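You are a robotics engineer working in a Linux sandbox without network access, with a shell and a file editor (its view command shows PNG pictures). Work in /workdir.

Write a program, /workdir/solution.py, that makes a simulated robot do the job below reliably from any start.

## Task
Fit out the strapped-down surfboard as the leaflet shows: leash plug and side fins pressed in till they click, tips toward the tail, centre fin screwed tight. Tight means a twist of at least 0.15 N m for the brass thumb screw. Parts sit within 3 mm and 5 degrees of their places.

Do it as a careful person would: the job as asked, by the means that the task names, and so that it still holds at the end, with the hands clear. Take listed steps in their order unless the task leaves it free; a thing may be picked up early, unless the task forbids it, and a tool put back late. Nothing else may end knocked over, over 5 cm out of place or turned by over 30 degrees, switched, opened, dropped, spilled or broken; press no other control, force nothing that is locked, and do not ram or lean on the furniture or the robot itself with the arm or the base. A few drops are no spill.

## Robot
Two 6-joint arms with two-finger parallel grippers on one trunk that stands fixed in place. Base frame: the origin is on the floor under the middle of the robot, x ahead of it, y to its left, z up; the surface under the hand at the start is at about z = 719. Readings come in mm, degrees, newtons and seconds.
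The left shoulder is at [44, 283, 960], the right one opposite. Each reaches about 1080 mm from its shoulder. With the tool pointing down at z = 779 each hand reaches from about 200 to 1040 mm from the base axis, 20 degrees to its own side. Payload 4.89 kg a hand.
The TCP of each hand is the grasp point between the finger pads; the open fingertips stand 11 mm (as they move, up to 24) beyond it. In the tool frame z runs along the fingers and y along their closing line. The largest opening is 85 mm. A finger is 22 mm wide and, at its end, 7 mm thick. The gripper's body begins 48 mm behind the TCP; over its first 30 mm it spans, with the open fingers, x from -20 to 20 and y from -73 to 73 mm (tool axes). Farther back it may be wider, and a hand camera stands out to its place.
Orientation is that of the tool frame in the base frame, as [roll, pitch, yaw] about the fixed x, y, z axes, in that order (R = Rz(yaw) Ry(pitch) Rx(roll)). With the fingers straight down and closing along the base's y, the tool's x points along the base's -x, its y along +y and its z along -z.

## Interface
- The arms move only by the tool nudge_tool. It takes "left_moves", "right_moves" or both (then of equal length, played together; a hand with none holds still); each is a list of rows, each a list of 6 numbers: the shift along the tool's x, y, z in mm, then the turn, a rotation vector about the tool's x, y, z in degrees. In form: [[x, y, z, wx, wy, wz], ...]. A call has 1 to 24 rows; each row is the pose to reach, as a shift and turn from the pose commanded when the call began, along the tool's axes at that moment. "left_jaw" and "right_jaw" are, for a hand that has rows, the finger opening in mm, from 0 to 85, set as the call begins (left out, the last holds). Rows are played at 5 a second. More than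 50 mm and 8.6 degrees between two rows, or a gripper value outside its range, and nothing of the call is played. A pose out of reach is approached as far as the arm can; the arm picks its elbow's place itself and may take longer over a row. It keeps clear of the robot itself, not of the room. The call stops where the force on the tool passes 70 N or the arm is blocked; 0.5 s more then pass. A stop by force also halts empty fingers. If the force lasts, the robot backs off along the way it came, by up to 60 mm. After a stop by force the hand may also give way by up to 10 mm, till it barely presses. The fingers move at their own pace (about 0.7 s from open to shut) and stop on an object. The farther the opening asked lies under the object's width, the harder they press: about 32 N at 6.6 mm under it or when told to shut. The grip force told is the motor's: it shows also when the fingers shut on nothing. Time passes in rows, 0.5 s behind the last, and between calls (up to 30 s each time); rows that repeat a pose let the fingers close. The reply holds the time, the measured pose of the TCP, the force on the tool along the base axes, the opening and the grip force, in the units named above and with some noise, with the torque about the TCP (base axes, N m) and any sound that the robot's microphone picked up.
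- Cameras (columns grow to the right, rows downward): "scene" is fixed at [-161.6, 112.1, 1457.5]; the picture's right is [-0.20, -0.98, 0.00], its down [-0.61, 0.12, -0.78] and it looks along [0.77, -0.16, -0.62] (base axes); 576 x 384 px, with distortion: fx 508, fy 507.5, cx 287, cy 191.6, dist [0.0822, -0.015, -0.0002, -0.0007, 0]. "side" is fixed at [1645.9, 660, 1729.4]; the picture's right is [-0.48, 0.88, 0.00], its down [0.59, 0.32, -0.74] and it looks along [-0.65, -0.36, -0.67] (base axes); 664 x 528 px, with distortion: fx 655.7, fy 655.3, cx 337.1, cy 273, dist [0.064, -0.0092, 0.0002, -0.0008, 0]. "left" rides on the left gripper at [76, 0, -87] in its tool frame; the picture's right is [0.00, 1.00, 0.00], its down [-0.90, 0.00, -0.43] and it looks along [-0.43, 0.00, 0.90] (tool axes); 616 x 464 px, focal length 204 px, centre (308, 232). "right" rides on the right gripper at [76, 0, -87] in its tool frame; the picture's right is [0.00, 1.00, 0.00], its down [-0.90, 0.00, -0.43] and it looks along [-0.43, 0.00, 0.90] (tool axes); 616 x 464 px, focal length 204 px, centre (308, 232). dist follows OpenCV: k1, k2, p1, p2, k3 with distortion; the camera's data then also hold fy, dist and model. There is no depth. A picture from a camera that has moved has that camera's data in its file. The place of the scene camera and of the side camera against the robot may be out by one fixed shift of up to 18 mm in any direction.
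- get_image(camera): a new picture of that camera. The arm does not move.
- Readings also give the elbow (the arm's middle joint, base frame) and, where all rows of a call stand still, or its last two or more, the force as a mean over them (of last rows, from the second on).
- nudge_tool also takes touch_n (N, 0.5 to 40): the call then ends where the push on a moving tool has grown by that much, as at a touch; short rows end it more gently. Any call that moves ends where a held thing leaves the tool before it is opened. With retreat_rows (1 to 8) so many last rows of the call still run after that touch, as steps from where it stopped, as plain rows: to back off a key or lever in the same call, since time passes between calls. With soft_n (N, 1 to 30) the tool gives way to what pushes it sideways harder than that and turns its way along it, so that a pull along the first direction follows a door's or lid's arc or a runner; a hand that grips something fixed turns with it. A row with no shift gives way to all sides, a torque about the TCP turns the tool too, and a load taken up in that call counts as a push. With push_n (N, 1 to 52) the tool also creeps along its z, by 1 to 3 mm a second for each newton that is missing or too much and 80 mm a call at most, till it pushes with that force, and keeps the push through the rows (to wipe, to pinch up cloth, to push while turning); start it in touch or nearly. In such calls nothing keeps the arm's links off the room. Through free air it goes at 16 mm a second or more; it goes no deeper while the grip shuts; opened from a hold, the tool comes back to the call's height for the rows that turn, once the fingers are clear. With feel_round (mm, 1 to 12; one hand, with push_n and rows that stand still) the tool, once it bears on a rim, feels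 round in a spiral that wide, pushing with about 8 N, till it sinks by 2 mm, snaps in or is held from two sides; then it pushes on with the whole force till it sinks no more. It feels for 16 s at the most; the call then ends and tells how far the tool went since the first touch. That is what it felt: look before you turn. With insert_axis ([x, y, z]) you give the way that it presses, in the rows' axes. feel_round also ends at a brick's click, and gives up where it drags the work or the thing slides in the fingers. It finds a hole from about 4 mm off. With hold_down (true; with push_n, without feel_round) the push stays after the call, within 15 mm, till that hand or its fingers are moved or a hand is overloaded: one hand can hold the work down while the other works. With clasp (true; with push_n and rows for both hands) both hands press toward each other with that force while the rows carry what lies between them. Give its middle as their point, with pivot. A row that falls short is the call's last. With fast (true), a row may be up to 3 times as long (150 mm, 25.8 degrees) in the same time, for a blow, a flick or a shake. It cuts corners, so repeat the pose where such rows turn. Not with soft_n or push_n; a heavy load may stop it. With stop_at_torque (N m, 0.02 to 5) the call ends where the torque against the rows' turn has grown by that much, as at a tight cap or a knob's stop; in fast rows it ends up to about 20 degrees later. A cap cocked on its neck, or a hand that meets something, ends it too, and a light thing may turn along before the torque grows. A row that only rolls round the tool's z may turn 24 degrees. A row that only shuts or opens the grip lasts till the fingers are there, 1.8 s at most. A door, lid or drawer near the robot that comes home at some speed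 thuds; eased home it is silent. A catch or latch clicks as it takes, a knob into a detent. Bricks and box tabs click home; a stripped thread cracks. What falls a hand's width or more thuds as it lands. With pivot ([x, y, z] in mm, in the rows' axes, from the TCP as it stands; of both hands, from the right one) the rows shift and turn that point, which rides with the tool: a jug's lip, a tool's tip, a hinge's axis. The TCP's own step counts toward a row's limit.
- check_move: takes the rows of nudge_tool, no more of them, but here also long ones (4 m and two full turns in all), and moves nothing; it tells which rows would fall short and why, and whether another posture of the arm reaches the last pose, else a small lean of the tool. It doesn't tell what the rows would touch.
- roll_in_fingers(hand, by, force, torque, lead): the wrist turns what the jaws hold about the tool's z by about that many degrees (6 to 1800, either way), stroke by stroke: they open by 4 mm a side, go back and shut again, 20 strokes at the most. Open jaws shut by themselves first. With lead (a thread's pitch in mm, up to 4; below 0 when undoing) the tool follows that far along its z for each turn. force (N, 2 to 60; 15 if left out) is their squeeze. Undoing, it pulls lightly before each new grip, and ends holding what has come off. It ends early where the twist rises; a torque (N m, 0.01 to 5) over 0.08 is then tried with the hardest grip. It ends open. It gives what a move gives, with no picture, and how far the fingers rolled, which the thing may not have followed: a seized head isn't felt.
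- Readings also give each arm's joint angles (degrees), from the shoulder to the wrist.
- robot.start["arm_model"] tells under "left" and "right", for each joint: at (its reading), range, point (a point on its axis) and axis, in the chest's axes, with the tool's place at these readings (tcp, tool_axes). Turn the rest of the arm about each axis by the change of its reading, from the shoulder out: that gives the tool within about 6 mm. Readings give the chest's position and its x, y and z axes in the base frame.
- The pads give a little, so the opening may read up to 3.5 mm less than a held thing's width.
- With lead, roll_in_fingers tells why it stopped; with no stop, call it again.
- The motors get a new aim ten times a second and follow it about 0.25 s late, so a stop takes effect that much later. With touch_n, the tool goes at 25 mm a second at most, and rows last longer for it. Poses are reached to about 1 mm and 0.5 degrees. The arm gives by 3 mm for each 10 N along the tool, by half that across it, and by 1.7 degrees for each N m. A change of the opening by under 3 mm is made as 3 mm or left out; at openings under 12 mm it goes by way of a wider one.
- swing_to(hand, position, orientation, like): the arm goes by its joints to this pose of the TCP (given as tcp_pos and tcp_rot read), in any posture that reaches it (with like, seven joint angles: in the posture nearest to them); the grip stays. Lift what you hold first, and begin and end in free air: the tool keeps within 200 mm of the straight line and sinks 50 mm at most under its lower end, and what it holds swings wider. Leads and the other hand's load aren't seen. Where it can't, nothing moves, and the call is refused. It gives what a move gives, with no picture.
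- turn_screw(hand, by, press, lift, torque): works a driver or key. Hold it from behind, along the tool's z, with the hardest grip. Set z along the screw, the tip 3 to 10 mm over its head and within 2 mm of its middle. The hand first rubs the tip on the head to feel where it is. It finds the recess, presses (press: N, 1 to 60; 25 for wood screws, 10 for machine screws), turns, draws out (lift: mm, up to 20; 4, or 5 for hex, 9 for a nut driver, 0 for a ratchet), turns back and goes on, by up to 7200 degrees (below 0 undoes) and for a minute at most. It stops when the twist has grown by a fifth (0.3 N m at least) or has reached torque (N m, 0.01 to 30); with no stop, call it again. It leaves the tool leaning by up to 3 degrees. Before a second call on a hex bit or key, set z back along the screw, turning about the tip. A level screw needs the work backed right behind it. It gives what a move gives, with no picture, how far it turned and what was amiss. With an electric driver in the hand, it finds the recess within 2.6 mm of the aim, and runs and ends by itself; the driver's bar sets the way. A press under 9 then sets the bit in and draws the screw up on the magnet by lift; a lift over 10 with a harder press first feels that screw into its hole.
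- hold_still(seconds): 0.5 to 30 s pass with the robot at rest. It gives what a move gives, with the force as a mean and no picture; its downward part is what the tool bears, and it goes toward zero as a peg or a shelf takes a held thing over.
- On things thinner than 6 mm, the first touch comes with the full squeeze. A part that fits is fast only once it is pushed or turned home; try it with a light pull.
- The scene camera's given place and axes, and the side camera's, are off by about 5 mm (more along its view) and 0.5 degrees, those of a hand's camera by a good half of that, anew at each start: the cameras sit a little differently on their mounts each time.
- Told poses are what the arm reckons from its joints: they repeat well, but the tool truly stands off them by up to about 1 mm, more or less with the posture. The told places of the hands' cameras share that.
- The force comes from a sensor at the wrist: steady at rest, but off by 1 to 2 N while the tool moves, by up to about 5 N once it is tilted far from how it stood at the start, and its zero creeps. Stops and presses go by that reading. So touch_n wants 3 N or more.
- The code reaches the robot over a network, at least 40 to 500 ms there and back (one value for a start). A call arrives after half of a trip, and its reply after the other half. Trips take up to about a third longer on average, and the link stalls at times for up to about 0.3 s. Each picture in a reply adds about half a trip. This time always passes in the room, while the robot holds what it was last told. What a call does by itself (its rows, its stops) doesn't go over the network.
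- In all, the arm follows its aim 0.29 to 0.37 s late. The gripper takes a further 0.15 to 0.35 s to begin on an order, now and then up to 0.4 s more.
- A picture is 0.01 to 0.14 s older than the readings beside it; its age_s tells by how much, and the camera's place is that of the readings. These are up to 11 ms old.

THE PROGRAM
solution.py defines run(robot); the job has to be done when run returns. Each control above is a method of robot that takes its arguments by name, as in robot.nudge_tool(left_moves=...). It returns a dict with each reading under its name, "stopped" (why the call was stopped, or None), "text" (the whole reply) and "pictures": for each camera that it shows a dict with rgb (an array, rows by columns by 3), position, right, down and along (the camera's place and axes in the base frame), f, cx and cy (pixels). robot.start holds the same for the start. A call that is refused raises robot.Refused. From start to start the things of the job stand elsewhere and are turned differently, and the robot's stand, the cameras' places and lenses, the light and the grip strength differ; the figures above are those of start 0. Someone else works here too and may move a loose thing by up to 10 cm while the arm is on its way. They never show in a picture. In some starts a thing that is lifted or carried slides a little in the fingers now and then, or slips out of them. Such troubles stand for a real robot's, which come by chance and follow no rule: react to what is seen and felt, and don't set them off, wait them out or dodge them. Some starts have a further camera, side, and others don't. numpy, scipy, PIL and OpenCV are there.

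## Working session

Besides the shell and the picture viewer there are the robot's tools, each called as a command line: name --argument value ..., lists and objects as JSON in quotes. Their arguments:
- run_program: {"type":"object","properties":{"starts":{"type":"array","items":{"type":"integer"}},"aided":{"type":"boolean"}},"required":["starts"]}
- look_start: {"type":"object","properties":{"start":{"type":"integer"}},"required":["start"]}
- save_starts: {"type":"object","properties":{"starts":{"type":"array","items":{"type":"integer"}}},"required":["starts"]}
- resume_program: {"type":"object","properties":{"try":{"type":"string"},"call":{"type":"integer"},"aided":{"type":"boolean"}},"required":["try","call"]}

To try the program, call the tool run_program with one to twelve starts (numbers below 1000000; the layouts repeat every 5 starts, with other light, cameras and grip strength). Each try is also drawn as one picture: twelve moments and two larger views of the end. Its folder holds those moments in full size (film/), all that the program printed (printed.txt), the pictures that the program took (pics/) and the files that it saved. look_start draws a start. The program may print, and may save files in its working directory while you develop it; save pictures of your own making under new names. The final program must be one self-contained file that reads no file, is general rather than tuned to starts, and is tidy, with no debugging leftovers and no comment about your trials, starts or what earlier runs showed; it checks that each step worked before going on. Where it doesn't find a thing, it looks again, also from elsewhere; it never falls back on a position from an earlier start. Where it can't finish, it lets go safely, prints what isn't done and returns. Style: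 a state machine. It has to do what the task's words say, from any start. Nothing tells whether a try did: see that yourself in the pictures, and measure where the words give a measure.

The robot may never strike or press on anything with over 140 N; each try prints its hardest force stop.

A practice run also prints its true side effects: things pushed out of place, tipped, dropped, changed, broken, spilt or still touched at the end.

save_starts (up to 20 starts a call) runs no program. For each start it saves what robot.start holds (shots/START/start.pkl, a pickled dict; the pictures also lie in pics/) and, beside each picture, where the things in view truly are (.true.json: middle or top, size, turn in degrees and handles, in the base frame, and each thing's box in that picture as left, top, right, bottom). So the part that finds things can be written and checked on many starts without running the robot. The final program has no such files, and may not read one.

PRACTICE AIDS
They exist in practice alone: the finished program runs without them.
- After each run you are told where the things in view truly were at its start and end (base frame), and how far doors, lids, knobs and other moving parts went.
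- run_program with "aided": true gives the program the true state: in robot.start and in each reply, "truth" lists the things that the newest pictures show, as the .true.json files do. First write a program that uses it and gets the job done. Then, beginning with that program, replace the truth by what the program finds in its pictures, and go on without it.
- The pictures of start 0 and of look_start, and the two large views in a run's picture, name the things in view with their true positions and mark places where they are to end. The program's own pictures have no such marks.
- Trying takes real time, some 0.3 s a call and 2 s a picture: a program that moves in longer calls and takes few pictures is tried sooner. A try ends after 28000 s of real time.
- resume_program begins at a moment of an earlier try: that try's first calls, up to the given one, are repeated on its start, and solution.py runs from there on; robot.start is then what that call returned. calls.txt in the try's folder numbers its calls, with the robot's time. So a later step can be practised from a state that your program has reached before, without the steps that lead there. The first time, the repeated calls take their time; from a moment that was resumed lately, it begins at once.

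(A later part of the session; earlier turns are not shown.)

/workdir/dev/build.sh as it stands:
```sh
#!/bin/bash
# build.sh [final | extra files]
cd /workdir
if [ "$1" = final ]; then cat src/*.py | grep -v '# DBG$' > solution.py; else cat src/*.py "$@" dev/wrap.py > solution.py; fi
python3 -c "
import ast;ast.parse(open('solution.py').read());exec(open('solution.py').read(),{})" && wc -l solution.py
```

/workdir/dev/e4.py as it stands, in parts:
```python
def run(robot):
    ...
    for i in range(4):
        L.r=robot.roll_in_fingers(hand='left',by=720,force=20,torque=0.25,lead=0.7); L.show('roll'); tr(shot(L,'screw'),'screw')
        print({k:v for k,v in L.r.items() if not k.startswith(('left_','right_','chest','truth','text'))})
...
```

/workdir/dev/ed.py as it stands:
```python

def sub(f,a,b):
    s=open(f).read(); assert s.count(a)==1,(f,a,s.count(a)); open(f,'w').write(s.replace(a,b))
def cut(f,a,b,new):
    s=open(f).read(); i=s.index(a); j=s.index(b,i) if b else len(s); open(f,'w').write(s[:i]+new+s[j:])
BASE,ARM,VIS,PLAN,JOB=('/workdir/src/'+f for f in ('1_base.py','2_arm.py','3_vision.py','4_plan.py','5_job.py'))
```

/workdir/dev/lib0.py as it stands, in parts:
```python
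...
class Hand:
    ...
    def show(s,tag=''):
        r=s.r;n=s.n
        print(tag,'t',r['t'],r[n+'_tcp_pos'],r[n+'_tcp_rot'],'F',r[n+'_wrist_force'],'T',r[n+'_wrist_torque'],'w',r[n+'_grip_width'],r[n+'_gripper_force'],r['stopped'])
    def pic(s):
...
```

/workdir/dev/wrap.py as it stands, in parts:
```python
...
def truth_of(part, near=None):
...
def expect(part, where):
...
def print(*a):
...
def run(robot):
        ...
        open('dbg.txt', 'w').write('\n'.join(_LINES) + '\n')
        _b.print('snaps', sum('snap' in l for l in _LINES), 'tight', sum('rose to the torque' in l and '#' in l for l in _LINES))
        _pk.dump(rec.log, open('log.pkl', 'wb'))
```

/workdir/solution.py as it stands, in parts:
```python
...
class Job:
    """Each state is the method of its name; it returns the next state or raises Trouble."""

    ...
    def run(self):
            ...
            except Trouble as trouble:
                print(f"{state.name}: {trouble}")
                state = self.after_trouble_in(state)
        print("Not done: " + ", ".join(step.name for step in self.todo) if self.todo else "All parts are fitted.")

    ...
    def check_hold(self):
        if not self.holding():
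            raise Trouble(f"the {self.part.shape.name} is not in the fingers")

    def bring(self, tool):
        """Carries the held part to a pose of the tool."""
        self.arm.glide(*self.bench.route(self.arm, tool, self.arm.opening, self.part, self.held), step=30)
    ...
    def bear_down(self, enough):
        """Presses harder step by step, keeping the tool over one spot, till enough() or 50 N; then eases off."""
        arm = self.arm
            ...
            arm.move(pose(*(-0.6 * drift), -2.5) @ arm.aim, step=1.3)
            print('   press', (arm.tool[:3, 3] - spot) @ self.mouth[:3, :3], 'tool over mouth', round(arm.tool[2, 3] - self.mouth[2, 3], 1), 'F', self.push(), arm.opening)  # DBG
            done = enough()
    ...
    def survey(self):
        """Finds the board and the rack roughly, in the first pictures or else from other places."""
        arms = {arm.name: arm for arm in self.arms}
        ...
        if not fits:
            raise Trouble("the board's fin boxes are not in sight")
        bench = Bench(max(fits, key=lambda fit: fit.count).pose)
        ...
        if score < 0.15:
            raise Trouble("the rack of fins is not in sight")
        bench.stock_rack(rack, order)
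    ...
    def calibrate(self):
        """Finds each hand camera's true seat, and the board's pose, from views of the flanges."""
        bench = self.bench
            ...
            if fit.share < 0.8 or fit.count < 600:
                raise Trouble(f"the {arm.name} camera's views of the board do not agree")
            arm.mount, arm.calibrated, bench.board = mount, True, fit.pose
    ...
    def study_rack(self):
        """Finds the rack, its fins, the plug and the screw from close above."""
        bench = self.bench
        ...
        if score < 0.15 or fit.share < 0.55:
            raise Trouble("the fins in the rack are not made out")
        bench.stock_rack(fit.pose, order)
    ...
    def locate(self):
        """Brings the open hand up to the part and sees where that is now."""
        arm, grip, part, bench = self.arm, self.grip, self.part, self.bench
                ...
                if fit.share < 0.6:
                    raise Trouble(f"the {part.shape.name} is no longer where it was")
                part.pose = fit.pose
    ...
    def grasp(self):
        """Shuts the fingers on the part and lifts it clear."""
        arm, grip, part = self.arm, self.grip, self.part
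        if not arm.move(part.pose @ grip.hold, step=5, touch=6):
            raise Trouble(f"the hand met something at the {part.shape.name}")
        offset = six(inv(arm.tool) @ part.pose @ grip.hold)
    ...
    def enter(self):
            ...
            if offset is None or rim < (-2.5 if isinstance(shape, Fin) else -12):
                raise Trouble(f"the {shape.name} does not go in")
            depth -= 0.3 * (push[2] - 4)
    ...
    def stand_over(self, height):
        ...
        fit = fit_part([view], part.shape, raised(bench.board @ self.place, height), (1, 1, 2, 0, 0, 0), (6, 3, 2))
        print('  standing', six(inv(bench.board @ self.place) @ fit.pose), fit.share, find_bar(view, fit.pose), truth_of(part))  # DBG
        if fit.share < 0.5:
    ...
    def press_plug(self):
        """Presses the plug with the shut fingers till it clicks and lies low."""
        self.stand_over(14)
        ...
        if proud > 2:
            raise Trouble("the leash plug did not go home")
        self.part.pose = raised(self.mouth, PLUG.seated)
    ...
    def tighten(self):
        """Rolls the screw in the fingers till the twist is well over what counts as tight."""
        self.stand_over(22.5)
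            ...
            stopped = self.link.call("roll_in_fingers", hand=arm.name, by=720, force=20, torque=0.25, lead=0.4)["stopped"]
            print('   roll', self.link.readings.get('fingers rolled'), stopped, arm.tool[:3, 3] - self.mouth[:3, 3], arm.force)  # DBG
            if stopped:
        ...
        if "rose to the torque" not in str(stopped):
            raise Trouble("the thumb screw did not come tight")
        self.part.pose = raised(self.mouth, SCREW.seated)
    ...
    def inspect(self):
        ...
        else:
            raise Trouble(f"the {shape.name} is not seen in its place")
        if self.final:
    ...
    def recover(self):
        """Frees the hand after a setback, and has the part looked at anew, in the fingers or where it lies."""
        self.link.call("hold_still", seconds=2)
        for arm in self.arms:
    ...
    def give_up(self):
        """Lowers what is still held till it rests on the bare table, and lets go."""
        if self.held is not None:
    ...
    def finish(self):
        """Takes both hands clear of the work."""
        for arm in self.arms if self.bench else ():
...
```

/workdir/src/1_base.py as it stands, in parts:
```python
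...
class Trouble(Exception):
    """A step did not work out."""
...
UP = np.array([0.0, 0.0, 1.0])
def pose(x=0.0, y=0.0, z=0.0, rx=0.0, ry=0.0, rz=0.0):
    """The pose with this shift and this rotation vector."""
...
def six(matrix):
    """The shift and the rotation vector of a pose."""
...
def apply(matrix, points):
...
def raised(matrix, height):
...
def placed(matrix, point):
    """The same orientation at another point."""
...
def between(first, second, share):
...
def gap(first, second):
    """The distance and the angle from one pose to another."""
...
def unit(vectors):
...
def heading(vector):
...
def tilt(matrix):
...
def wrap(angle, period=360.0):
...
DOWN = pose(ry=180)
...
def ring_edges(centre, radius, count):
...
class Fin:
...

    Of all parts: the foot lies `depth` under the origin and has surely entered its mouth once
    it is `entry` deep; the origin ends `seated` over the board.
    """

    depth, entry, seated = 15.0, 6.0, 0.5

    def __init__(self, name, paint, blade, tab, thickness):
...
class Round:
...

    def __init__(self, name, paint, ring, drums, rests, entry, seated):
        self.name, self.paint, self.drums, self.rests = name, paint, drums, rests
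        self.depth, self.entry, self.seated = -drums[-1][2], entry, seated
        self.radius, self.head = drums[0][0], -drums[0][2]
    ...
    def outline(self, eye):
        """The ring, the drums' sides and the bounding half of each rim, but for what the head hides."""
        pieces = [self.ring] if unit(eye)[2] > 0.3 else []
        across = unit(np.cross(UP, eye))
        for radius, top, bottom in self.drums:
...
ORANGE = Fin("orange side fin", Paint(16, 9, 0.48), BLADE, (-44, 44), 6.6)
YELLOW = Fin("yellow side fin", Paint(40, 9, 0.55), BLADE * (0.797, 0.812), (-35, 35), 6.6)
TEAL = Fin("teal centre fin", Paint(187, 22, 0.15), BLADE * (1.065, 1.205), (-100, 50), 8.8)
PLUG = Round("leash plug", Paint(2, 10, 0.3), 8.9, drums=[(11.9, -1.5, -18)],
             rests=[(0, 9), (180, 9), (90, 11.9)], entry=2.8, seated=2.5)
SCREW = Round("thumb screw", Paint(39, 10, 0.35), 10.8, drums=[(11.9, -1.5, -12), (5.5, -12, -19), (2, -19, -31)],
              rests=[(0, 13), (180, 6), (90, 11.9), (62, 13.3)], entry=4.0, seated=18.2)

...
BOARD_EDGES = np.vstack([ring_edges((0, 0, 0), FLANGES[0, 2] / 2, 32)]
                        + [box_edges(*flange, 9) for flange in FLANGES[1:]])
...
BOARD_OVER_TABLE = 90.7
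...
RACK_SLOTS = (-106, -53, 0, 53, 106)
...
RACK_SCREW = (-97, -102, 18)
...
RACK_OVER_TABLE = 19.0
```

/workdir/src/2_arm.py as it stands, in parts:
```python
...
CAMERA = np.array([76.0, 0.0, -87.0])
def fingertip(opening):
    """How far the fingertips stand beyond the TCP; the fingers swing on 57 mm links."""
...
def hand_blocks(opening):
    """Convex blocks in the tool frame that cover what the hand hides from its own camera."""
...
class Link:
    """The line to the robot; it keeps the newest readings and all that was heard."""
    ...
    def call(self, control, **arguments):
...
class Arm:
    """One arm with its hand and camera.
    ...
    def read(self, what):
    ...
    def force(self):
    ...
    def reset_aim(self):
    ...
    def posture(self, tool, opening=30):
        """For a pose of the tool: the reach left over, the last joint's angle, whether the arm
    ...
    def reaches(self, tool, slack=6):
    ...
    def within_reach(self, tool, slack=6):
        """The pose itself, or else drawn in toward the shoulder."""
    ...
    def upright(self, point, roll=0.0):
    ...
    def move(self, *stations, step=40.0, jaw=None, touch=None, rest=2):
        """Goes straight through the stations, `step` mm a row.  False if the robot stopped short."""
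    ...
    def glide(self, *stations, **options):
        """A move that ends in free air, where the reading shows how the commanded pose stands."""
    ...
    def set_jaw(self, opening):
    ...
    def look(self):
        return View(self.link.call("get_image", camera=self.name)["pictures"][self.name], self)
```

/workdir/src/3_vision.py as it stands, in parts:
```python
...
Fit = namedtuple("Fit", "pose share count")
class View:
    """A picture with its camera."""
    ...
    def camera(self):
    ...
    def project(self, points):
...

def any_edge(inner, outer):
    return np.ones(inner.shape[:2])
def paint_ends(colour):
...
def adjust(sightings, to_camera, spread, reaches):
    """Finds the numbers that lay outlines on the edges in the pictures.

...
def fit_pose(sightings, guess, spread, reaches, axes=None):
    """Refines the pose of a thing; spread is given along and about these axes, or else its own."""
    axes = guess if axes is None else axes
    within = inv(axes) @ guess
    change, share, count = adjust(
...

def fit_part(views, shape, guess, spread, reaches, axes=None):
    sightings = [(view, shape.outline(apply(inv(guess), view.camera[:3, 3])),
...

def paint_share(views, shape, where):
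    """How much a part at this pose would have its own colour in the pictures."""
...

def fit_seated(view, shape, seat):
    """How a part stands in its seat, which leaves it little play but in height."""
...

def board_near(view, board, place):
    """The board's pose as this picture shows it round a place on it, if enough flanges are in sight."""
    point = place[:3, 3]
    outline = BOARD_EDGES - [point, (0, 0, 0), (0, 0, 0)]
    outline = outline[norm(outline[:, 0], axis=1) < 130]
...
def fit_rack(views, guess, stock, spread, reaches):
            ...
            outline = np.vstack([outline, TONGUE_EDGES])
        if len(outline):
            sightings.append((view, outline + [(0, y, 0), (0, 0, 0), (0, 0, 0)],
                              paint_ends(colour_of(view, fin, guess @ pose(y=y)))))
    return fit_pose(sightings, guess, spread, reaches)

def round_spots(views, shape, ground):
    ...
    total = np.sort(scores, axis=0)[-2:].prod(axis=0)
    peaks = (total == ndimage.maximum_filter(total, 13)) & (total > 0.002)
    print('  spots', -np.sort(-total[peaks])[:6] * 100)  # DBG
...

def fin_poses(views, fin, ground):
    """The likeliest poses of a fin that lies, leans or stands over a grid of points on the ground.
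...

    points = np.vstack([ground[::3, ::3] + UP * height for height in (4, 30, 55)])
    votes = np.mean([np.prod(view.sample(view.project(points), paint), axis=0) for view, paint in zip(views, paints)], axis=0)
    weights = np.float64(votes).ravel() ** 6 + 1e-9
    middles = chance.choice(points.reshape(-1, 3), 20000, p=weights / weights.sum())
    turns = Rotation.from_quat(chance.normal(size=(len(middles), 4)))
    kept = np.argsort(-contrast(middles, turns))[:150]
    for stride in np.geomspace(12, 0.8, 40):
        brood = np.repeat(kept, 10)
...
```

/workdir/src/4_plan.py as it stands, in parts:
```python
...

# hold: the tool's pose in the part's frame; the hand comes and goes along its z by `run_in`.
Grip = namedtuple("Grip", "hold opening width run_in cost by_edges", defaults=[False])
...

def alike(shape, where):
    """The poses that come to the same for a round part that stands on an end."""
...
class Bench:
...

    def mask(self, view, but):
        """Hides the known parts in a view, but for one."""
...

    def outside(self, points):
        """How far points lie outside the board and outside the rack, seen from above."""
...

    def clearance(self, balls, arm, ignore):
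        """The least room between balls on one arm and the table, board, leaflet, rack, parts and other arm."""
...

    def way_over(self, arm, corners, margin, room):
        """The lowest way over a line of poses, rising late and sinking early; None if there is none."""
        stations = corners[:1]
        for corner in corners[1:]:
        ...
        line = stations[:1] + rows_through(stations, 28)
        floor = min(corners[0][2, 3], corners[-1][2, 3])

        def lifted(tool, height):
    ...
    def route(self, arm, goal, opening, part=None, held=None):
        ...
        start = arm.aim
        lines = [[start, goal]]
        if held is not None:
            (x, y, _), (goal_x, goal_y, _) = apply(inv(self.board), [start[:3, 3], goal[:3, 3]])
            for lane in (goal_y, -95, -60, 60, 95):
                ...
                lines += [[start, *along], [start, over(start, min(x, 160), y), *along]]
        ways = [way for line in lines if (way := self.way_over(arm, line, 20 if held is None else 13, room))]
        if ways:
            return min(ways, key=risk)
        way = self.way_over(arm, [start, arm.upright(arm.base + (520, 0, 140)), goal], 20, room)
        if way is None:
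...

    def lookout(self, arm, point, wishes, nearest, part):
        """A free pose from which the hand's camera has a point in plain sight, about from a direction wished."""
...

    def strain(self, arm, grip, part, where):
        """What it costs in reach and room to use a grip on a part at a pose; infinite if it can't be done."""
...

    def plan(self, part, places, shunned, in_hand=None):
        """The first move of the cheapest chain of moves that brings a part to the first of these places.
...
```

View /workdir/pics/a.png

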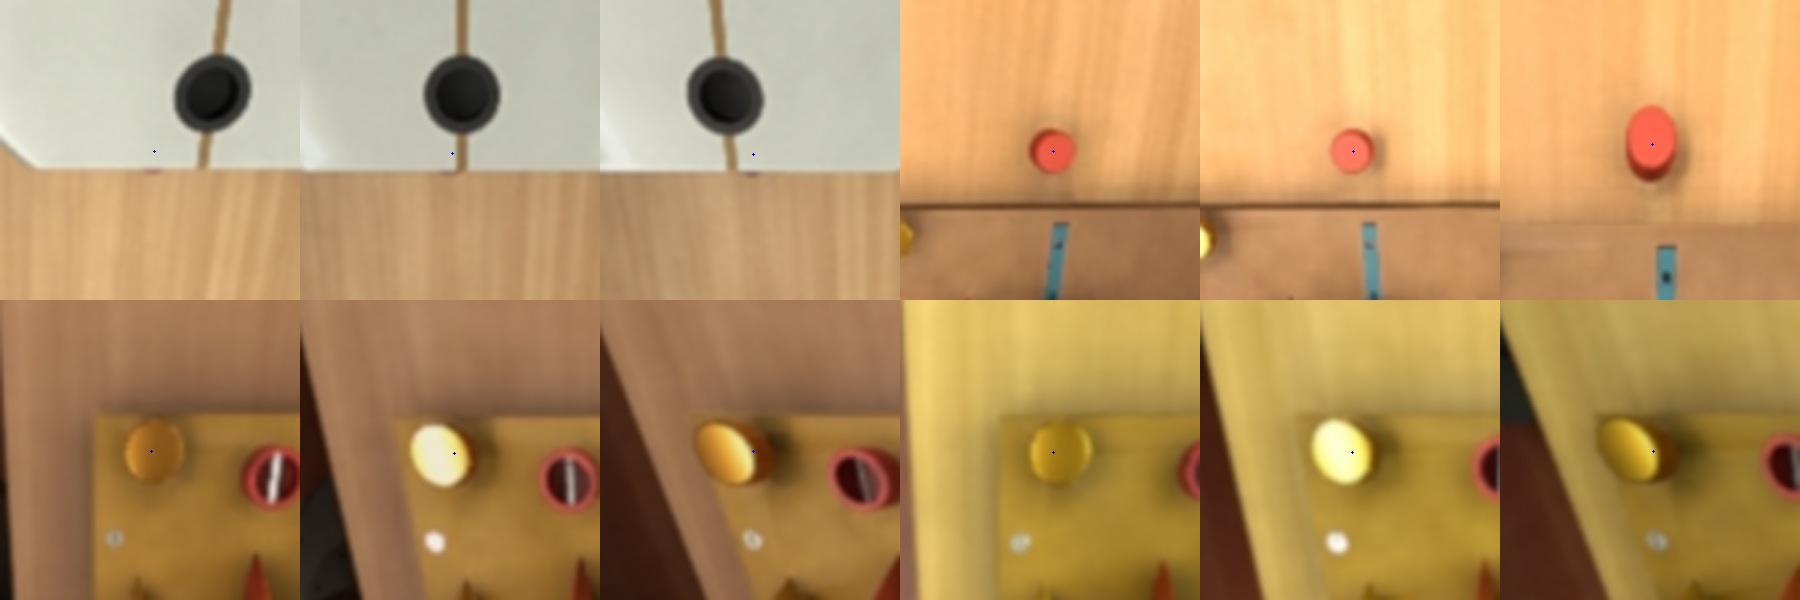

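```bash
cd /workdir && python3 - <<'E'
exec(open('dev/ed.py').read())
# ---------------- base
sub(BASE,'''    Of all parts: the foot lies `depth` under the origin and has surely entered its mouth once
    it is `entry` deep; the origin ends `seated` over the board.
    """

    depth, entry, seated = 15.0, 6.0, 0.5
''','''    Of all parts: the foot lies `depth` under the origin and has surely entered its mouth once it
    is `entry` deep; the origin is `standing` over the board when stood in, and `seated` when home.
    """

    depth, entry, standing, seated = 15.0, 6.0, 1.2, 0.5
''')
sub(BASE,'def __init__(self, name, paint, ring, drums, rests, entry, seated):','def __init__(self, name, paint, ring, drums, rests, entry, standing, seated):')
sub(BASE,'self.depth, self.entry, self.seated = -drums[-1][2], entry, seated','self.depth, self.entry, self.standing, self.seated = -drums[-1][2], entry, standing, seated')
sub(BASE,'entry=2.8, seated=2.5','entry=2.8, standing=14.0, seated=2.5')
sub(BASE,'entry=4.0, seated=18.2','entry=4.0, standing=23.0, seated=18.2')
sub(BASE,'''        """The ring, the drums' sides and the bounding half of each rim, but for what the head hides."""
        pieces = [self.ring] if unit(eye)[2] > 0.3 else []
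''','''        """The drums' sides and the bounding half of each rim, but for what the head hides."""
        pieces = []
''')
# ---------------- vision
sub(VIS,'''def any_edge(inner, outer):''','''def hollow(inner, outer):
    """Judges the edge of the dark well in the plug."""
    return inner[..., 0] < 0.8 * outer[..., 0]


def any_edge(inner, outer):''')
cut(VIS,'def fit_part(','def paint_share','''def fit_part(views, shape, guess, spread, reaches, axes=None, floor=0.0):
    """Refines the pose of a part by what shows of it above the floor's height."""
    sightings = []
    for view in views:
        eye = apply(inv(guess), view.camera[:3, 3])
        outline = shape.outline(eye)
        outline = outline[apply(guess, outline[:, 0])[:, 2] > floor]
        if isinstance(shape, Fin):
            sightings.append((view, outline, paint_ends(colour_of(view, shape, guess))))
        else:
            sightings.append((view, outline, any_edge))
            if unit(eye)[2] > 0.3:
                sightings.append((view, shape.ring, hollow if shape is PLUG else any_edge))
    return fit_pose(sightings, guess, spread, reaches, axes)


def fit_resting(views, shape, guess, floor):
    """Refines the pose of a loose part on a floor of this height; an upright plug gets the turn of its bar."""
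    axes = pose(*apply(guess, shape.middle))
    if isinstance(shape, Fin):
        return fit_part(views, shape, guess, (4, 4, 4, 4, 4, 4), (6, 3, 2), axes, floor - 6)
    lying = abs(guess[2, 2]) < 0.9
    fit = fit_part(views, shape, guess, (3, 3, 0.6 * len(views), 0, 0, 15 * lying), (6, 3, 2), axes, floor - 1)
    if shape is PLUG and tilt(guess) < 10:
        return fit._replace(pose=fit.pose @ pose(rz=bar_turn(views, fit.pose)))
    return fit


''')
cut(VIS,'def fit_seated(','def board_near','')
sub(VIS,'''    axes = guess if axes is None else axes
''','''    sightings = [sighting for sighting in sightings if len(sighting[1])]
    if not sightings:
        return Fit(guess, 0.0, 0)
    axes = guess if axes is None else axes
''')
sub(VIS,'''        if len(outline):
            sightings.append((view, outline + [(0, y, 0), (0, 0, 0), (0, 0, 0)],
                              paint_ends(colour_of(view, fin, guess @ pose(y=y)))))
''','''        sightings.append((view, outline + [(0, y, 0), (0, 0, 0), (0, 0, 0)],
                          paint_ends(colour_of(view, fin, guess @ pose(y=y)))))
''')
sub(VIS,'''    point = place[:3, 3]
    outline = BOARD_EDGES''','''    point = place[:3, 3] * (1, 1, 0)
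    outline = BOARD_EDGES''')
sub(VIS,'ndimage.maximum_filter(total, 13)','ndimage.maximum_filter(total, 7)')
sub(VIS,'def fin_poses(views, fin, ground):','def fin_poses(views, fin, ground, upright):')
sub(VIS,'''    points = np.vstack([ground[::3, ::3] + UP * height for height in (4, 30, 55)])
    votes = np.mean([np.prod(view.sample(view.project(points), paint), axis=0) for view, paint in zip(views, paints)], axis=0)
    weights = np.float64(votes).ravel() ** 6 + 1e-9
    middles = chance.choice(points.reshape(-1, 3), 20000, p=weights / weights.sum())
    turns = Rotation.from_quat(chance.normal(size=(len(middles), 4)))
    kept = np.argsort(-contrast(middles, turns))[:150]
''','''    points = np.vstack([ground[::2, ::2] + UP * height for height in (4, 35, 55)])
    votes = sum(np.prod(view.sample(view.project(points), paint), axis=0) for view, paint in zip(views, paints))
    weights = np.float64(votes).ravel() ** 6 + 1e-9
    count = 8000
    middles = chance.choice(points.reshape(-1, 3), 3 * count, p=weights / weights.sum())
    turns = Rotation.concatenate([
        Rotation.from_rotvec(chance.normal(0, 0.1, (count, 3))) * Rotation.from_matrix(upright[:3, :3]),
        Rotation.from_euler("xz", np.c_[chance.choice((-90, 90), count), chance.uniform(0, 360, count)], degrees=True),
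        Rotation.from_quat(chance.normal(size=(count, 4)))])
    kept = (np.argsort(-contrast(middles, turns).reshape(3, count))[:, :60] + count * np.c_[0:3]).ravel()
''')
# ---------------- plan
cut(PLAN,'# hold: the tool','def alike','''# hold: the tool's pose in the part's frame.  The hand comes and goes along its z by `run_in`.
# Only a `firm` grip is used to press a fin home.
Grip = namedtuple("Grip", "hold opening width run_in cost firm by_edges", defaults=[True, False])
# A pose at which a part is let go, in the board's frame, with its foot `sunk` into the board.
Place = namedtuple("Place", "pose sunk final")
Move = namedtuple("Move", "cost arm grip source place")
Step = namedtuple("Step", "name shape x y")


class Part:
    def __init__(self, shape, where, slot=None):
        self.shape, self.pose, self.slot = shape, where, slot
        self.first_pose = where
        self.fastened = self.fitted = False


def leaflet(far):
    """The steps in their order; of each pair of fins, the one beyond the centre fin comes first."""
    return [Step("leash plug", PLUG, 0, 0), Step("centre fin", TEAL, -113.1, 0), Step("thumb screw", SCREW, -201.1, 0),
            Step("far front fin", ORANGE, -300, 135 * far), Step("near front fin", ORANGE, -300, -135 * far),
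            Step("far rear fin", YELLOW, -150, 110 * far), Step("near rear fin", YELLOW, -150, -110 * far)]


def places_for(step, far):
    """A part's own place, then those from which it can be taken anew, by another grip or hand."""
    shape = step.shape
    places = [Place(pose(step.x, step.y, shape.standing), shape.depth - shape.standing, True)]
    if isinstance(shape, Round):
        lying = [where for where in resting_poses(shape, np.array([step.x - 80, -55 * far, -1]))
                 if apply(where, shape.hull)[:, 2].min() > -4]
    else:
        over_rail = pose(-130, -far * (165 - 0.53 * shape.height), 2, rx=90 * far)
        lying = [over_rail, over_rail @ pose(rz=180)]
        if step.y * far > 0:
            places.append(Place(pose(step.x, -step.y, shape.standing), places[0].sunk, False))
    return places + [Place(where, 0, False) for where in lying]


def face_grips(fin):
    """Pinches of the blade's middle or tip, leaning toward nose or tail, with the palm clear."""
    for firm, lean, turn in itertools.product((True, False), range(-60, 61, 5), (0, 180)):
        x, z, cost = (0.1, 0.62, 0) if firm else (0.34, 0.85, 220)
        hold = pose(x * fin.height, 0, z * fin.height, ry=lean) @ DOWN @ pose(rz=turn)
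        edge = apply(inv(hold), fin.hull)
        back = max(0, -38 - edge[np.abs(edge[:, 0]) < 35, 2].min())
        run_in = 30 - edge[:, 2].min() - back
        yield Grip(hold @ pose(z=-back), 26, (1.5, 9.0), run_in, cost + abs(lean) + turn / 3, firm)


def edge_grips(fin):
    """Grips across the blade's chord: deep and aslant, or square on with the very tips if it lies flat."""
    size = fin.height / ORANGE.height
    opening, width = min(85, 85 * size), (50 * size, min(80, 72 * size))
    for firm, side, turn in itertools.product((True, False), (1, -1), (90, -90)):
        lean, depth = (50, 2) if firm else (90, 3.5 - fingertip(62 * size))
        hold = pose(18 * size, 0, 62 * size, ry=20) @ pose(rx=side * lean) @ DOWN @ pose(z=depth, rz=turn)
        yield Grip(hold, opening, width, 55 + depth, 3 * lean + 20 * (side * turn > 0), firm, True)


def round_grips(shape):
    """Grips across the head from above, from aside or from below, with the fingertips off the ground."""
    tips = [(0, -13, 0), (10, -12.5, 0), (20, -11, 0), (30, -9, 1), (45, -7, 1.5),
            (90, -shape.head / 2, 6), (135, -9.5, 1.5), (150, -7, 1), (180, -4, 0)]
    for (lean, z, beyond), turn, flip in itertools.product(tips, (0, 90) if shape is PLUG else (0,), (0, 180)):
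        hold = pose(z=z, rz=turn) @ pose(ry=lean) @ DOWN @ pose(z=beyond - fingertip(24), rz=flip)
        yield Grip(hold, 38, (20.0, 27.0), 26, 2 * min(lean, 45) + turn / 6)


def grips_for(shape):
    if isinstance(shape, Fin):
        return [*face_grips(shape), *edge_grips(shape)]
    return list(round_grips(shape))


''')
cut(PLAN,'    def mask(','    def outside','')
sub(PLAN,'''    def clearance(self''','''    def mask(self, view, sought, point):
        """Hides the other parts in a view, where they could cover or be taken for the one sought at a point."""
        eye = view.camera[:3, 3]
        for part in self.parts:
            nearer = norm(apply(part.pose, part.shape.middle) - eye) < norm(point - eye)
            if part is not sought and (nearer or part.shape is sought.shape or isinstance(sought.shape, Round)):
                view.hide(apply(part.pose, part.shape.crown), 2)
        return view

    def fit_loose(self, views, shape, guess):
        return fit_resting(views, shape, guess, self.ground(apply(guess, shape.middle))[2])

    def find(self, views, shape, point, half, hunches):
        """The best fit for a part that lies anyhow within `half` of a point, or else at one of these poses."""
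        ground = self.ground(level_grid(placed(self.board, point), half, 3))
        if isinstance(shape, Fin):
            guesses = fin_poses(views, shape, ground, self.board)
        else:
            guesses = [where for spot in round_spots(views, shape, ground)[:3] for where in resting_poses(shape, spot)]
        fits = [self.fit_loose(views, shape, guess) for guess in hunches + guesses]
        for fit in sorted(fits, key=lambda fit: -fit.count * (2 - 1 / max(fit.share, 0.01)))[:3]: print('    fit', round(fit.share, 2), fit.count, 'paint', round(paint_share(views, shape, fit.pose), 2), six(inv(self.board) @ fit.pose), round(tilt(fit.pose)))  # DBG
        return best_of(fit if paint_share(views, shape, fit.pose) > 0.3 else fit._replace(share=0) for fit in fits)

    def clearance(self''')
sub(PLAN,'''    def way_over(self, arm, corners, margin, room):
        """The lowest way over a line of poses, rising late and sinking early; None if there is none."""
''','''    def way_over(self, arm, corners, floor, margin, room):
        """The lowest way over a line of poses that keeps above a floor; None if there is none."""
''')
sub(PLAN,'''        floor = min(corners[0][2, 3], corners[-1][2, 3])
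''','')
sub(PLAN,'''        lines = [[start, goal]]
        if held is not None:
''','''        lines, floor, margin = [[start, goal]], max(start[2, 3], goal[2, 3]), 20
        if held is not None:
            floor, margin = min(start[2, 3], goal[2, 3]), 13
''')
sub(PLAN,'self.way_over(arm, line, 20 if held is None else 13, room)','self.way_over(arm, line, floor, margin, room)')
sub(PLAN,'goal], 20, room)','goal], floor, margin, room)')
cut(PLAN,'    def lookout(','    def strain','''    def lookout(self, arms, point, wishes, nearest, part):
        """An arm and a free pose from which its camera has a point in plain sight, about from a direction wished."""
        options = []
        for distance, slant, bearing, side in itertools.product(
                nearest + np.arange(0, 200, 60), (55, 40, 22), range(0, 360, 20), (1, -1)):
            frame = placed(self.board, point) @ pose(rz=bearing)
            eye = apply(frame @ pose(rx=side * slant), UP * distance)
            tool = placed(frame @ pose(rx=side * max(0, slant - 38)) @ DOWN, eye)
            tool = tool @ pose(*-CAMERA + (distance / 6, 0, 0))
            astray = np.arccos(min(1, np.max(unit(np.array(wishes)) @ unit(eye - point))))
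            options += [(astray + distance / 300 + np.dot(gap(arm.aim, tool), (1 / 2000, 1 / 400)), arm, tool)
                        for arm in arms]
        for _, arm, tool in sorted(options, key=lambda option: option[0]):
            if arm.reaches(tool, 12) and self.room(arm, [tool], 85) > 24:
                sight = np.linspace(point, apply(tool, CAMERA), 20)[2:]
                if self.clearance(np.insert(sight, 3, 5, axis=1), arm, part) > 0:
                    return arm, tool
        return None

''')
cut(PLAN,'    def plan(',None,'''    def plan(self, part, places, shunned=(), in_hand=None):
        """The first move of the cheapest chain of moves that brings a part to the first of these places.

        shunned: poses of the tool at which grasps have failed; in_hand: the arm and grip that hold it now.
        """
        holds = list(itertools.product(self.arms, grips_for(part.shape))) + [in_hand] * bool(in_hand)
        prices = np.array([200 + grip.cost for _, grip in holds])

        def strains(where, failed=()):
            poses = alike(part.shape, where)
            table = np.array([[self.strain(arm, grip, part, each)
                               + sum(80 * np.exp(-gap(each @ grip.hold, tool)[1] / 30) for tool in failed)
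                               for arm, grip in holds] for each in poses])
            return table.min(axis=0), np.array(poses)[table.argmin(axis=0)]

        here, sources = strains(part.pose, shunned)
        if in_hand:
            here = np.r_[np.full(len(holds) - 1, np.inf), 0]
        there, targets = map(np.array, zip(*(strains(self.board @ place.pose) for place in places)))
        hops = np.min(there[:, None] + there + prices, axis=2)
        to_go = np.r_[0, np.full(len(places) - 1, np.inf)]
        for _ in range(3):
            to_go = np.minimum(to_go, np.min(hops + to_go, axis=1))
        costs = here + prices + there + to_go[:, None]
        i, j = np.unravel_index(costs.argmin(), costs.shape)
        return Move(costs[i, j], *holds[j], sources[j], places[i]._replace(pose=inv(self.board) @ targets[i, j]))
''')
E
cat > src/5_job.py <<'E'


# ------------------------------------------------------------------------- state machine

class State(Enum):
    SURVEY = auto()
    CALIBRATE = auto()
    STUDY_RACK = auto()
    CHOOSE = auto()
    LOCATE = auto()
    GRASP = auto()
    CARRY = auto()
    SET_DOWN = auto()
    ENTER = auto()
    PRESS_FIN = auto()
    PRESS_PLUG = auto()
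    TIGHTEN = auto()
    INSPECT = auto()
    RECOVER = auto()
    SHOW = auto()
    SEARCH = auto()
    GIVE_UP = auto()
    FINISH = auto()
    DONE = auto()


FASTENING = {PLUG: State.PRESS_PLUG, SCREW: State.TIGHTEN}
SETBACKS_PER_STEP = 10
ROUNDS_PER_STEP = 16
SEARCH_AREAS = ((140, -40), (-150, 0), (350, -70), (-420, 0), (140, 200), (-150, -200))


def search_pattern(shape):
    """The offsets at which a part's foot is tried, the nearest first."""
    if isinstance(shape, Fin):
        offsets = itertools.product((0, 1.6, -1.6), np.arange(-4, 5) * 0.7)
    else:
        offsets = [(1.1 * (i + j / 2), 0.95 * j) for i, j in itertools.product(range(-3, 4), repeat=2)]
    return sorted((offset for offset in offsets if norm(offset) < 3.4), key=norm)


class Job:
    """Each state is the method of its name; it returns the next state or raises Trouble."""

    def __init__(self, robot):
        self.link = Link(robot)
        self.arms = [Arm(self.link, name) for name in ("left", "right")]
        self.bench = None
        self.todo = leaflet(1)
        self.setbacks = self.rounds = 0
        self.shunned = []
        self.arm = self.part = self.grip = self.place = None
        self.site = None    # the board's pose as the working hand finds it round the place
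        self.held = None    # the part's pose in the tool frame
        self.clicks = 0     # how many had been heard before the part was entered

    def run(self):
        state = State.SURVEY
        while state is not State.DONE:
            try:
                state = getattr(self, state.name.lower())()
            except Trouble as trouble:
                print(f"{state.name}: {trouble}")
                state = self.after_trouble_in(state)
        print("Not done: " + ", ".join(step.name for step in self.todo) if self.todo else "All parts are fitted.")

    def after_trouble_in(self, state):
        self.setbacks += 1
        if state is State.FINISH:
            return State.DONE
        if state is State.GIVE_UP:
            return State.FINISH
        if self.setbacks > SETBACKS_PER_STEP:
            return State.GIVE_UP
        return state if self.part is None else State.RECOVER

    # ---- moves that several states share

    def travel(self, arm, goal, jaw):
        arm.glide(*self.bench.route(arm, goal, max(jaw, arm.opening)), jaw=jaw)

    def park(self, arm):
        rest = arm.upright(arm.base + (390, arm.side * 180, 140))
        if gap(arm.aim, rest)[0] > 20:
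            self.travel(arm, rest, arm.opening)

    def look_from(self, arm, tool, jaw=85):
        if self.held is None:
            self.park(self.bench.other(arm))
        self.travel(arm, tool, jaw)
        return arm.look()

    def look_at(self, point, frame, bearings, slant, nearest):
        """Yields a free hand's view of a point for each choice of bearings in a level frame, if there is one."""
        arms = [arm for arm in self.arms if self.held is None or arm is not self.arm]
        for choice in bearings:
            wishes = [(frame @ pose(rz=bearing) @ pose(ry=slant))[:3, 2] for bearing in choice]
            if lookout := self.bench.lookout(arms, point, wishes, nearest, self.part):
                yield self.look_from(*lookout)

    def holding(self):
        return self.held is not None and self.grip.width[0] < self.arm.opening < self.grip.width[1]

    def check_hold(self):
        if not self.holding():
            raise Trouble(f"the {self.part.shape.name} is not in the fingers")

    def lift(self, height):
        self.arm.glide(self.arm.within_reach(raised(self.arm.aim, height), 1), step=5)

    def bring(self, tool):
        """Carries the held part to a pose of the tool."""
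        arm = self.arm
        self.park(self.bench.other(arm))
        arm.glide(*self.bench.route(arm, arm.within_reach(tool, 2), arm.opening, self.part, self.held), step=30)
        self.check_hold()

    def let_go(self):
        arm = self.arm
        self.part.pose, self.held = arm.tool @ self.held, None
        arm.set_jaw(self.grip.opening)
        arm.glide(arm.within_reach(arm.aim @ pose(z=-self.grip.run_in), 1), step=12)

    def tool_for(self, depth, offset=(0, 0)):
        """The pose of the tool that has the held part's foot this deep at its place."""
        return self.site @ pose(*offset, self.place.sunk - depth) @ self.place.pose @ inv(self.held)

    def foot(self):
        """The offset and the depth of the held part's foot at its place."""
        x, y, z = apply(inv(self.site) @ self.arm.tool @ self.held, -UP * self.part.shape.depth)
        return (x, y) - self.place.pose[:2, 3], -z

    def bear_down(self, enough):
        """Presses harder step by step, keeping the tool over one spot, till enough() or 50 N; then eases off."""
        arm = self.arm
        spot = arm.tool[:3, 3]
        for _ in range(30):
            drift = (arm.tool[:3, 3] - spot)[:2] * (arm.force[2] > 6)
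            arm.move(pose(*(-0.6 * drift), -2.5) @ arm.aim, step=1.3)
            print('   press', (arm.tool[:3, 3] - spot) @ self.site[:3, :3], 'tool over mouth', round(arm.tool[2, 3] - self.site[2, 3], 1), 'F', arm.force @ self.site[:3, :3], arm.opening)  # DBG
            done = enough()
            if done or arm.force[2] > 50:
                break
        arm.move(placed(arm.aim, (*spot[:2], arm.tool[2, 3])), step=4)
        return done

    # ---- finding the work

    def survey(self):
        """Finds the board and the rack roughly, in the first pictures or else from other places."""
        arms = {arm.name: arm for arm in self.arms}
        pictures = self.link.robot.start["pictures"]
        if self.setbacks:
            for arm in self.arms:
                out = (380 + 90 * (self.setbacks % 3), arm.side * (-80 + 160 * (self.setbacks % 2)), 220)
                tool = arm.upright(arm.base + out)
                arm.glide(raised(arm.aim, max(0, tool[2, 3] - arm.aim[2, 3])), tool)
            pictures = {name: self.link.call("get_image", camera=name)["pictures"][name] for name in pictures}
        views = [View(picture, arms.get(name)) for name, picture in pictures.items()]
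        fits = [fit for fit in (find_board(view, self.arms[0].base[2] - 150) for view in views) if fit]
        if not fits:
            raise Trouble("the board's fin boxes are not in sight")
        bench = Bench(self.arms, max(fits, key=lambda fit: fit.count).pose)
        for view in views:
            view.balance(bench.board)
        around = bench.board @ pose(100, 0, RACK_OVER_TABLE - BOARD_OVER_TABLE)
        rack, order, score = find_rack(views, around, 450, 6, range(-180, 180, 10))
        print('survey', len(fits), score, six(inv(bench.board) @ rack))  # DBG
        if score < 0.15:
            raise Trouble("the rack of fins is not in sight")
        bench.stock_rack(rack, order)
        self.bench, self.todo = bench, leaflet(bench.far_side)
        return State.CALIBRATE

    def calibrate(self):
        """Finds each hand camera's true seat, and the board's pose, from views of the flanges."""
        bench = self.bench
        boards = []
        for arm in sorted(self.arms, key=lambda arm: -norm(arm.base - bench.rack[:3, 3])):
            over = apply(bench.board, (-140 + 10 * self.setbacks, -30 * bench.far_side, 170 + 5 * self.setbacks))
            middle = arm.within_reach(placed(DOWN, over), 35)[:3, 3]
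            tools = [arm.upright(middle - UP * drop, roll)
                     for drop, roll in ((0, -50), (0, 120), (115, 120), (115, 30), (115, -60))]
            tools += [arm.upright(middle - UP * 170) @ pose(rx=lean) @ pose(z=-130) for lean in (-28, 28)]
            views = [self.look_from(arm, arm.within_reach(tool, 15)) for tool in tools]
            first = find_board(views[0], bench.board[2, 3]) or find_board(views[1], bench.board[2, 3])
            mount, fit = fit_mount(views, first.pose if first else bench.board)
            print(arm.name, six(mount).round(2), round(fit.share, 2), fit.count, six(fit.pose).round(2))  # DBG
            if fit.share < 0.8 or fit.count < 600:
                raise Trouble(f"the {arm.name} camera's views of the board do not agree")
            arm.mount, arm.calibrated, bench.board = mount, True, fit.pose
            arm.gains = views[1].balance(bench.board)
            boards.append(fit.pose)
        bench.board = between(*boards, 0.5)
        return State.STUDY_RACK

    def study_rack(self):
        """Finds the rack, its fins, the plug and the screw from close above."""
        bench = self.bench
        arm = min(self.arms, key=lambda arm: norm(arm.base - bench.rack[:3, 3]))
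        around = placed(bench.board, (*bench.rack[:2, 3], bench.table + RACK_OVER_TABLE))
        tools = [around @ pose(-20 - 10 * self.setbacks, y, 190 + 15 * self.setbacks) @ DOWN for y in (-120, 0, 110)]
        views = [self.look_from(arm, arm.within_reach(tool, 15)) for tool in tools]
        rack, order, score = find_rack(views, around, 90 + 30 * self.setbacks, 3, range(-180, 180, 4))
        fit = fit_rack(views, rack, dict(zip(RACK_SLOTS, order)), (6, 6, 0.3, 0, 0, 2), (7, 4, 2))
        print(arm.name, 'rack', score, six(inv(rack) @ fit.pose), fit.share, six(inv(bench.board) @ fit.pose))  # DBG
        if score < 0.15 or fit.share < 0.55:
            raise Trouble("the fins in the rack are not made out")
        bench.stock_rack(fit.pose, order)
        for view, part in itertools.product(views, bench.parts):
            view.hide(apply(part.pose, part.shape.crown), 2)
        for shape in (PLUG, SCREW):
            found = bench.find(views, shape, bench.rack[:3, 3], 240, [bench.rack @ pose(*RACK_SCREW)])
            bench.parts.append(Part(shape, found.pose))
        self.setbacks = 0
        return State.CHOOSE

    # ---- fetching

    @property
    def seat(self):
        """Where the present step's part ends, in the board's frame."""
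        step = self.todo[0]
        return pose(step.x, step.y, step.shape.seated)

    def stands_in(self):
        """Whether the plug or the screw stands in its mouth, a loose plug with its bar along the board."""
        shape, offset = self.part.shape, inv(self.bench.board @ self.seat) @ self.part.pose
        turned = shape is PLUG and offset[2, 3] > 8 and abs(wrap(heading(offset[:3, 0]), 180)) > 3
        inside = norm(offset[:2, 3]) < 3 and offset[2, 3] + shape.seated < shape.standing + 3 and tilt(offset) < 10
        return isinstance(shape, Round) and inside and not turned

    def choose(self):
        """Ticks off a step whose part is home; else picks the part, arm, grip and place for the next move."""
        if not self.todo:
            return State.FINISH
        bench, step = self.bench, self.todo[0]
        parts = [part for part in bench.parts if part.shape is step.shape and not part.fitted]
        parts = [part for part in parts if part.slot is None] or parts
        self.part = parts[0]
        offset = inv(bench.board @ self.seat) @ self.part.pose
        if self.part.fastened and norm(offset[:3, 3]) < 3 and tilt(offset) < 4:
            self.part.fitted, self.setbacks, self.rounds, self.shunned = True, 0, 0, []
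            self.todo.pop(0)
            return State.CHOOSE
        self.rounds += 1
        if self.rounds > ROUNDS_PER_STEP:
            return State.GIVE_UP
        if self.stands_in():
            return FASTENING[step.shape]
        places = places_for(step, bench.far_side)
        for allowed in (places[:1], places):
            plans = [(bench.plan(part, allowed, self.shunned), part) for part in parts]
            move, self.part = min(plans, key=lambda plan: plan[0].cost)
            if move.cost < np.inf:
                _, self.arm, self.grip, self.part.pose, self.place = move
                print(step.name, self.arm.name, 'cost', round(move.cost), 'slot', self.part.slot, 'grip', six(self.grip.hold @ DOWN), self.grip.firm, 'to', six(self.place.pose), self.place.final)  # DBG
                return State.LOCATE
        raise Trouble(f"no hand can bring the {step.shape.name} to its place")

    def locate(self):
        """Brings the open hand up to the part and sees where that is now."""
        arm, grip, part, bench = self.arm, self.grip, self.part, self.bench
        self.shunned.append(part.pose @ grip.hold)
        ready = grip.hold @ pose(z=-grip.run_in)
        if isinstance(part.shape, Round):
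            views = []
            for height in (65, 0):
                tool = arm.within_reach(raised(part.pose @ ready, height), 1)
                views.append(self.look_from(arm, tool, grip.opening))
                fit = bench.fit_loose(views, part.shape, part.pose)
                print('  located', six(inv(part.pose) @ fit.pose), round(fit.share, 2), expect(part, fit.pose), truth_of(part))  # DBG
                if fit.share < 0.55:
                    raise Trouble(f"the {part.shape.name} is no longer where it was")
                part.pose = fit.pose
        else:
            view = self.look_from(arm, part.pose @ ready, grip.opening)
            if part.slot is not None:
                stock = {other.slot: other.shape for other in bench.parts if other.slot is not None}
                fit = fit_rack([view], bench.rack, stock, (1, 1, 0.3, 0, 0, 0.2), (3, 2))
                print('  located', six(inv(part.pose) @ fit.pose @ pose(y=part.slot)), round(fit.share, 2), fit.count)  # DBG
                part.pose = fit.pose @ pose(y=part.slot)
        return State.GRASP

    def grasp(self):
        """Shuts the fingers on the part and lifts it clear."""
        arm, grip, part = self.arm, self.grip, self.part
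        self.held, part.slot = inv(grip.hold), None
        if not arm.move(part.pose @ grip.hold, step=5, touch=6):
            raise Trouble(f"the hand met something at the {part.shape.name}")
        offset = six(inv(arm.tool) @ part.pose @ grip.hold)
        self.held = pose(*(offset * (1, 0, 1, 0, 1, 0))) @ self.held
        arm.set_jaw(0)
        print('  shut', arm.opening, arm.read('gripper_force'), arm.force, six(inv(arm.aim) @ arm.tool))  # DBG
        self.check_hold()
        self.shunned.pop()
        part.fastened = False
        self.lift(26)
        return State.CARRY

    def carry(self):
        """Brings the part over its place, and sees where exactly that is."""
        arm, shape, bench = self.arm, self.part.shape, self.bench
        self.site = bench.board
        self.bring(self.tool_for(-40))
        arm.glide(self.tool_for(-20), step=5, touch=5)
        view = arm.look()
        self.check_hold()
        if self.grip.by_edges:
            fit = fit_part([view], shape, arm.tool @ self.held, (3, 1, 2, 0.5, 4, 0.3), (8, 4, 2))
            print('  in hand', six(inv(arm.tool @ self.held) @ fit.pose), round(fit.share, 2))  # DBG
            self.held = inv(arm.tool) @ fit.pose
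        print('  expect', expect(self.part, arm.tool @ self.held), arm.opening, truth_of(self.part, arm.tool @ self.held))  # DBG
        if not self.place.sunk:
            return State.SET_DOWN
        view.hide(apply(arm.tool @ self.held, shape.hull), 2)
        self.site = board_near(view, bench.board, self.place.pose)
        if shape is SCREW:
            hole = ring_edges((*self.seat[:2, 3], -0.7), 2.3, 24)
            fit = fit_pose([(view, hole, any_edge)], self.site, (1, 0.5, 0, 0, 0, 0), (3, 2))
            print('  hole', six(inv(self.site) @ fit.pose), round(fit.share, 2), fit.count)  # DBG
            self.site = fit.pose
        return State.ENTER

    def set_down(self):
        """Lays the part on the board, to take it anew."""
        self.arm.move(self.tool_for(-4), step=3, touch=4)
        self.arm.move(self.tool_for(0), step=0.8, touch=3)
        self.let_go()
        return State.SEARCH

    # ---- fitting

    def enter(self):
        """Lowers the part's foot into the mouth; where it meets the rim, it is tried a little beside."""
        arm, shape = self.arm, self.part.shape
        self.clicks, rim = self.link.clicks(), 0.0
        for offset in search_pattern(shape):
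            if arm.move(self.tool_for(rim - 1.5, offset), step=2, touch=4, rest=3) and norm(arm.force[:2]) < 2.2:
                arm.move(self.tool_for(rim + shape.entry + 1.5, offset), step=0.8, touch=3, rest=3)
                walled_in = False
            else:
                walled_in = norm(offset) > 0 and norm(arm.force[:2]) > 1.2 * abs(arm.force[2])
            self.check_hold()
            at, sunk = self.foot()
            print('   aim', np.array(offset), 'at', at, round(sunk, 1), 'F', arm.force @ self.site[:3, :3], walled_in)  # DBG
            if walled_in or sunk > min(rim, 0) + shape.entry:
                break
            rim = sunk
            if rim < (-2.5 if isinstance(shape, Fin) else -12):
                raise Trouble(f"the {shape.name} touches too early")
        else:
            raise Trouble(f"the {shape.name} does not go in")
        self.site = pose(*0.2 * arm.force[:2]) @ self.site @ pose(*at)
        arm.move(self.tool_for(sunk + 0.5), rest=3)
        if isinstance(shape, Fin):
            return State.PRESS_FIN
        self.let_go()
        return FASTENING[shape]

    def press_fin(self):
        """Presses a side fin till it clicks and the centre fin till it bottoms; one to be taken anew is only stood in."""
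        arm, part = self.arm, self.part
        home = self.place.final and self.grip.firm
        clicks = self.clicks + (home and part.shape is not TEAL)
        arm.move(self.tool_for(11), step=2, touch=5, rest=3)
        print('   deep', self.foot(), arm.force)  # DBG
        if not self.bear_down(lambda: self.link.clicks() >= clicks and arm.force[2] > (12 if home else 1.5)):
            raise Trouble(f"the {part.shape.name} did not go home")
        part.fastened = home
        self.let_go()
        return State.INSPECT

    def stand_over(self):
        """Sets the hand that reaches best upright over the plug or screw, and sees how that stands."""
        part, bench, shape = self.part, self.bench, self.part.shape
        self.place = places_for(self.todo[0], bench.far_side)[0]
        tool = bench.board @ self.place.pose @ pose(z=fingertip(36) + 10) @ DOWN
        self.arm = max(self.arms, key=lambda arm: min(8, arm.posture(tool).slack) + (arm is self.arm))
        view = self.look_from(self.arm, tool, 36)
        fit = best_of(bench.fit_loose([view], shape, bench.board @ where) for where in (self.place.pose, self.seat))
        print('  standing', six(inv(bench.board @ self.place.pose) @ fit.pose), fit.share, truth_of(part))  # DBG
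        if fit.share < 0.5:
            raise Trouble(f"the {shape.name} does not stand in its place")
        part.pose = fit.pose
        view.hide(apply(fit.pose, shape.hull), 2)
        self.site = board_near(view, bench.board, self.seat)

    def press_plug(self):
        """Presses the plug with the shut fingers till it clicks and lies low."""
        self.stand_over()
        if not self.stands_in():
            return State.CHOOSE
        arm = self.arm
        home = self.site @ self.seat @ pose(z=fingertip(0)) @ DOWN
        arm.set_jaw(0)
        arm.move(raised(home, -5), step=2, touch=3)
        self.bear_down(lambda: self.link.clicks() > self.clicks and arm.force[2] > 20)
        self.part.fastened = arm.tool[2, 3] - home[2, 3] < 2
        print('   proud', arm.tool[2, 3] - home[2, 3])  # DBG
        self.lift(40)
        if not self.part.fastened:
            raise Trouble("the leash plug did not go home")
        return State.INSPECT

    def tighten(self):
        """Rolls the screw in the fingers till the twist is well over what counts as tight."""
        self.stand_over()
        if not self.stands_in():
            return State.CHOOSE
        arm = self.arm
        arm.glide(self.site @ self.seat @ pose(z=fingertip(24) - 4.2) @ DOWN, step=4, touch=5)
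        for _ in range(6):
            stopped = self.link.call("roll_in_fingers", hand=arm.name, by=720, force=20, torque=0.25, lead=0.4)["stopped"]
            print('   roll', self.link.readings.get('fingers rolled'), stopped, arm.tool[2, 3] - self.site[2, 3], arm.force)  # DBG
            if stopped:
                break
        self.part.fastened = "rose to the torque" in str(stopped)
        arm.reset_aim()
        self.lift(25)
        if not self.part.fastened:
            raise Trouble("the thumb screw did not come tight")
        return State.INSPECT

    def inspect(self):
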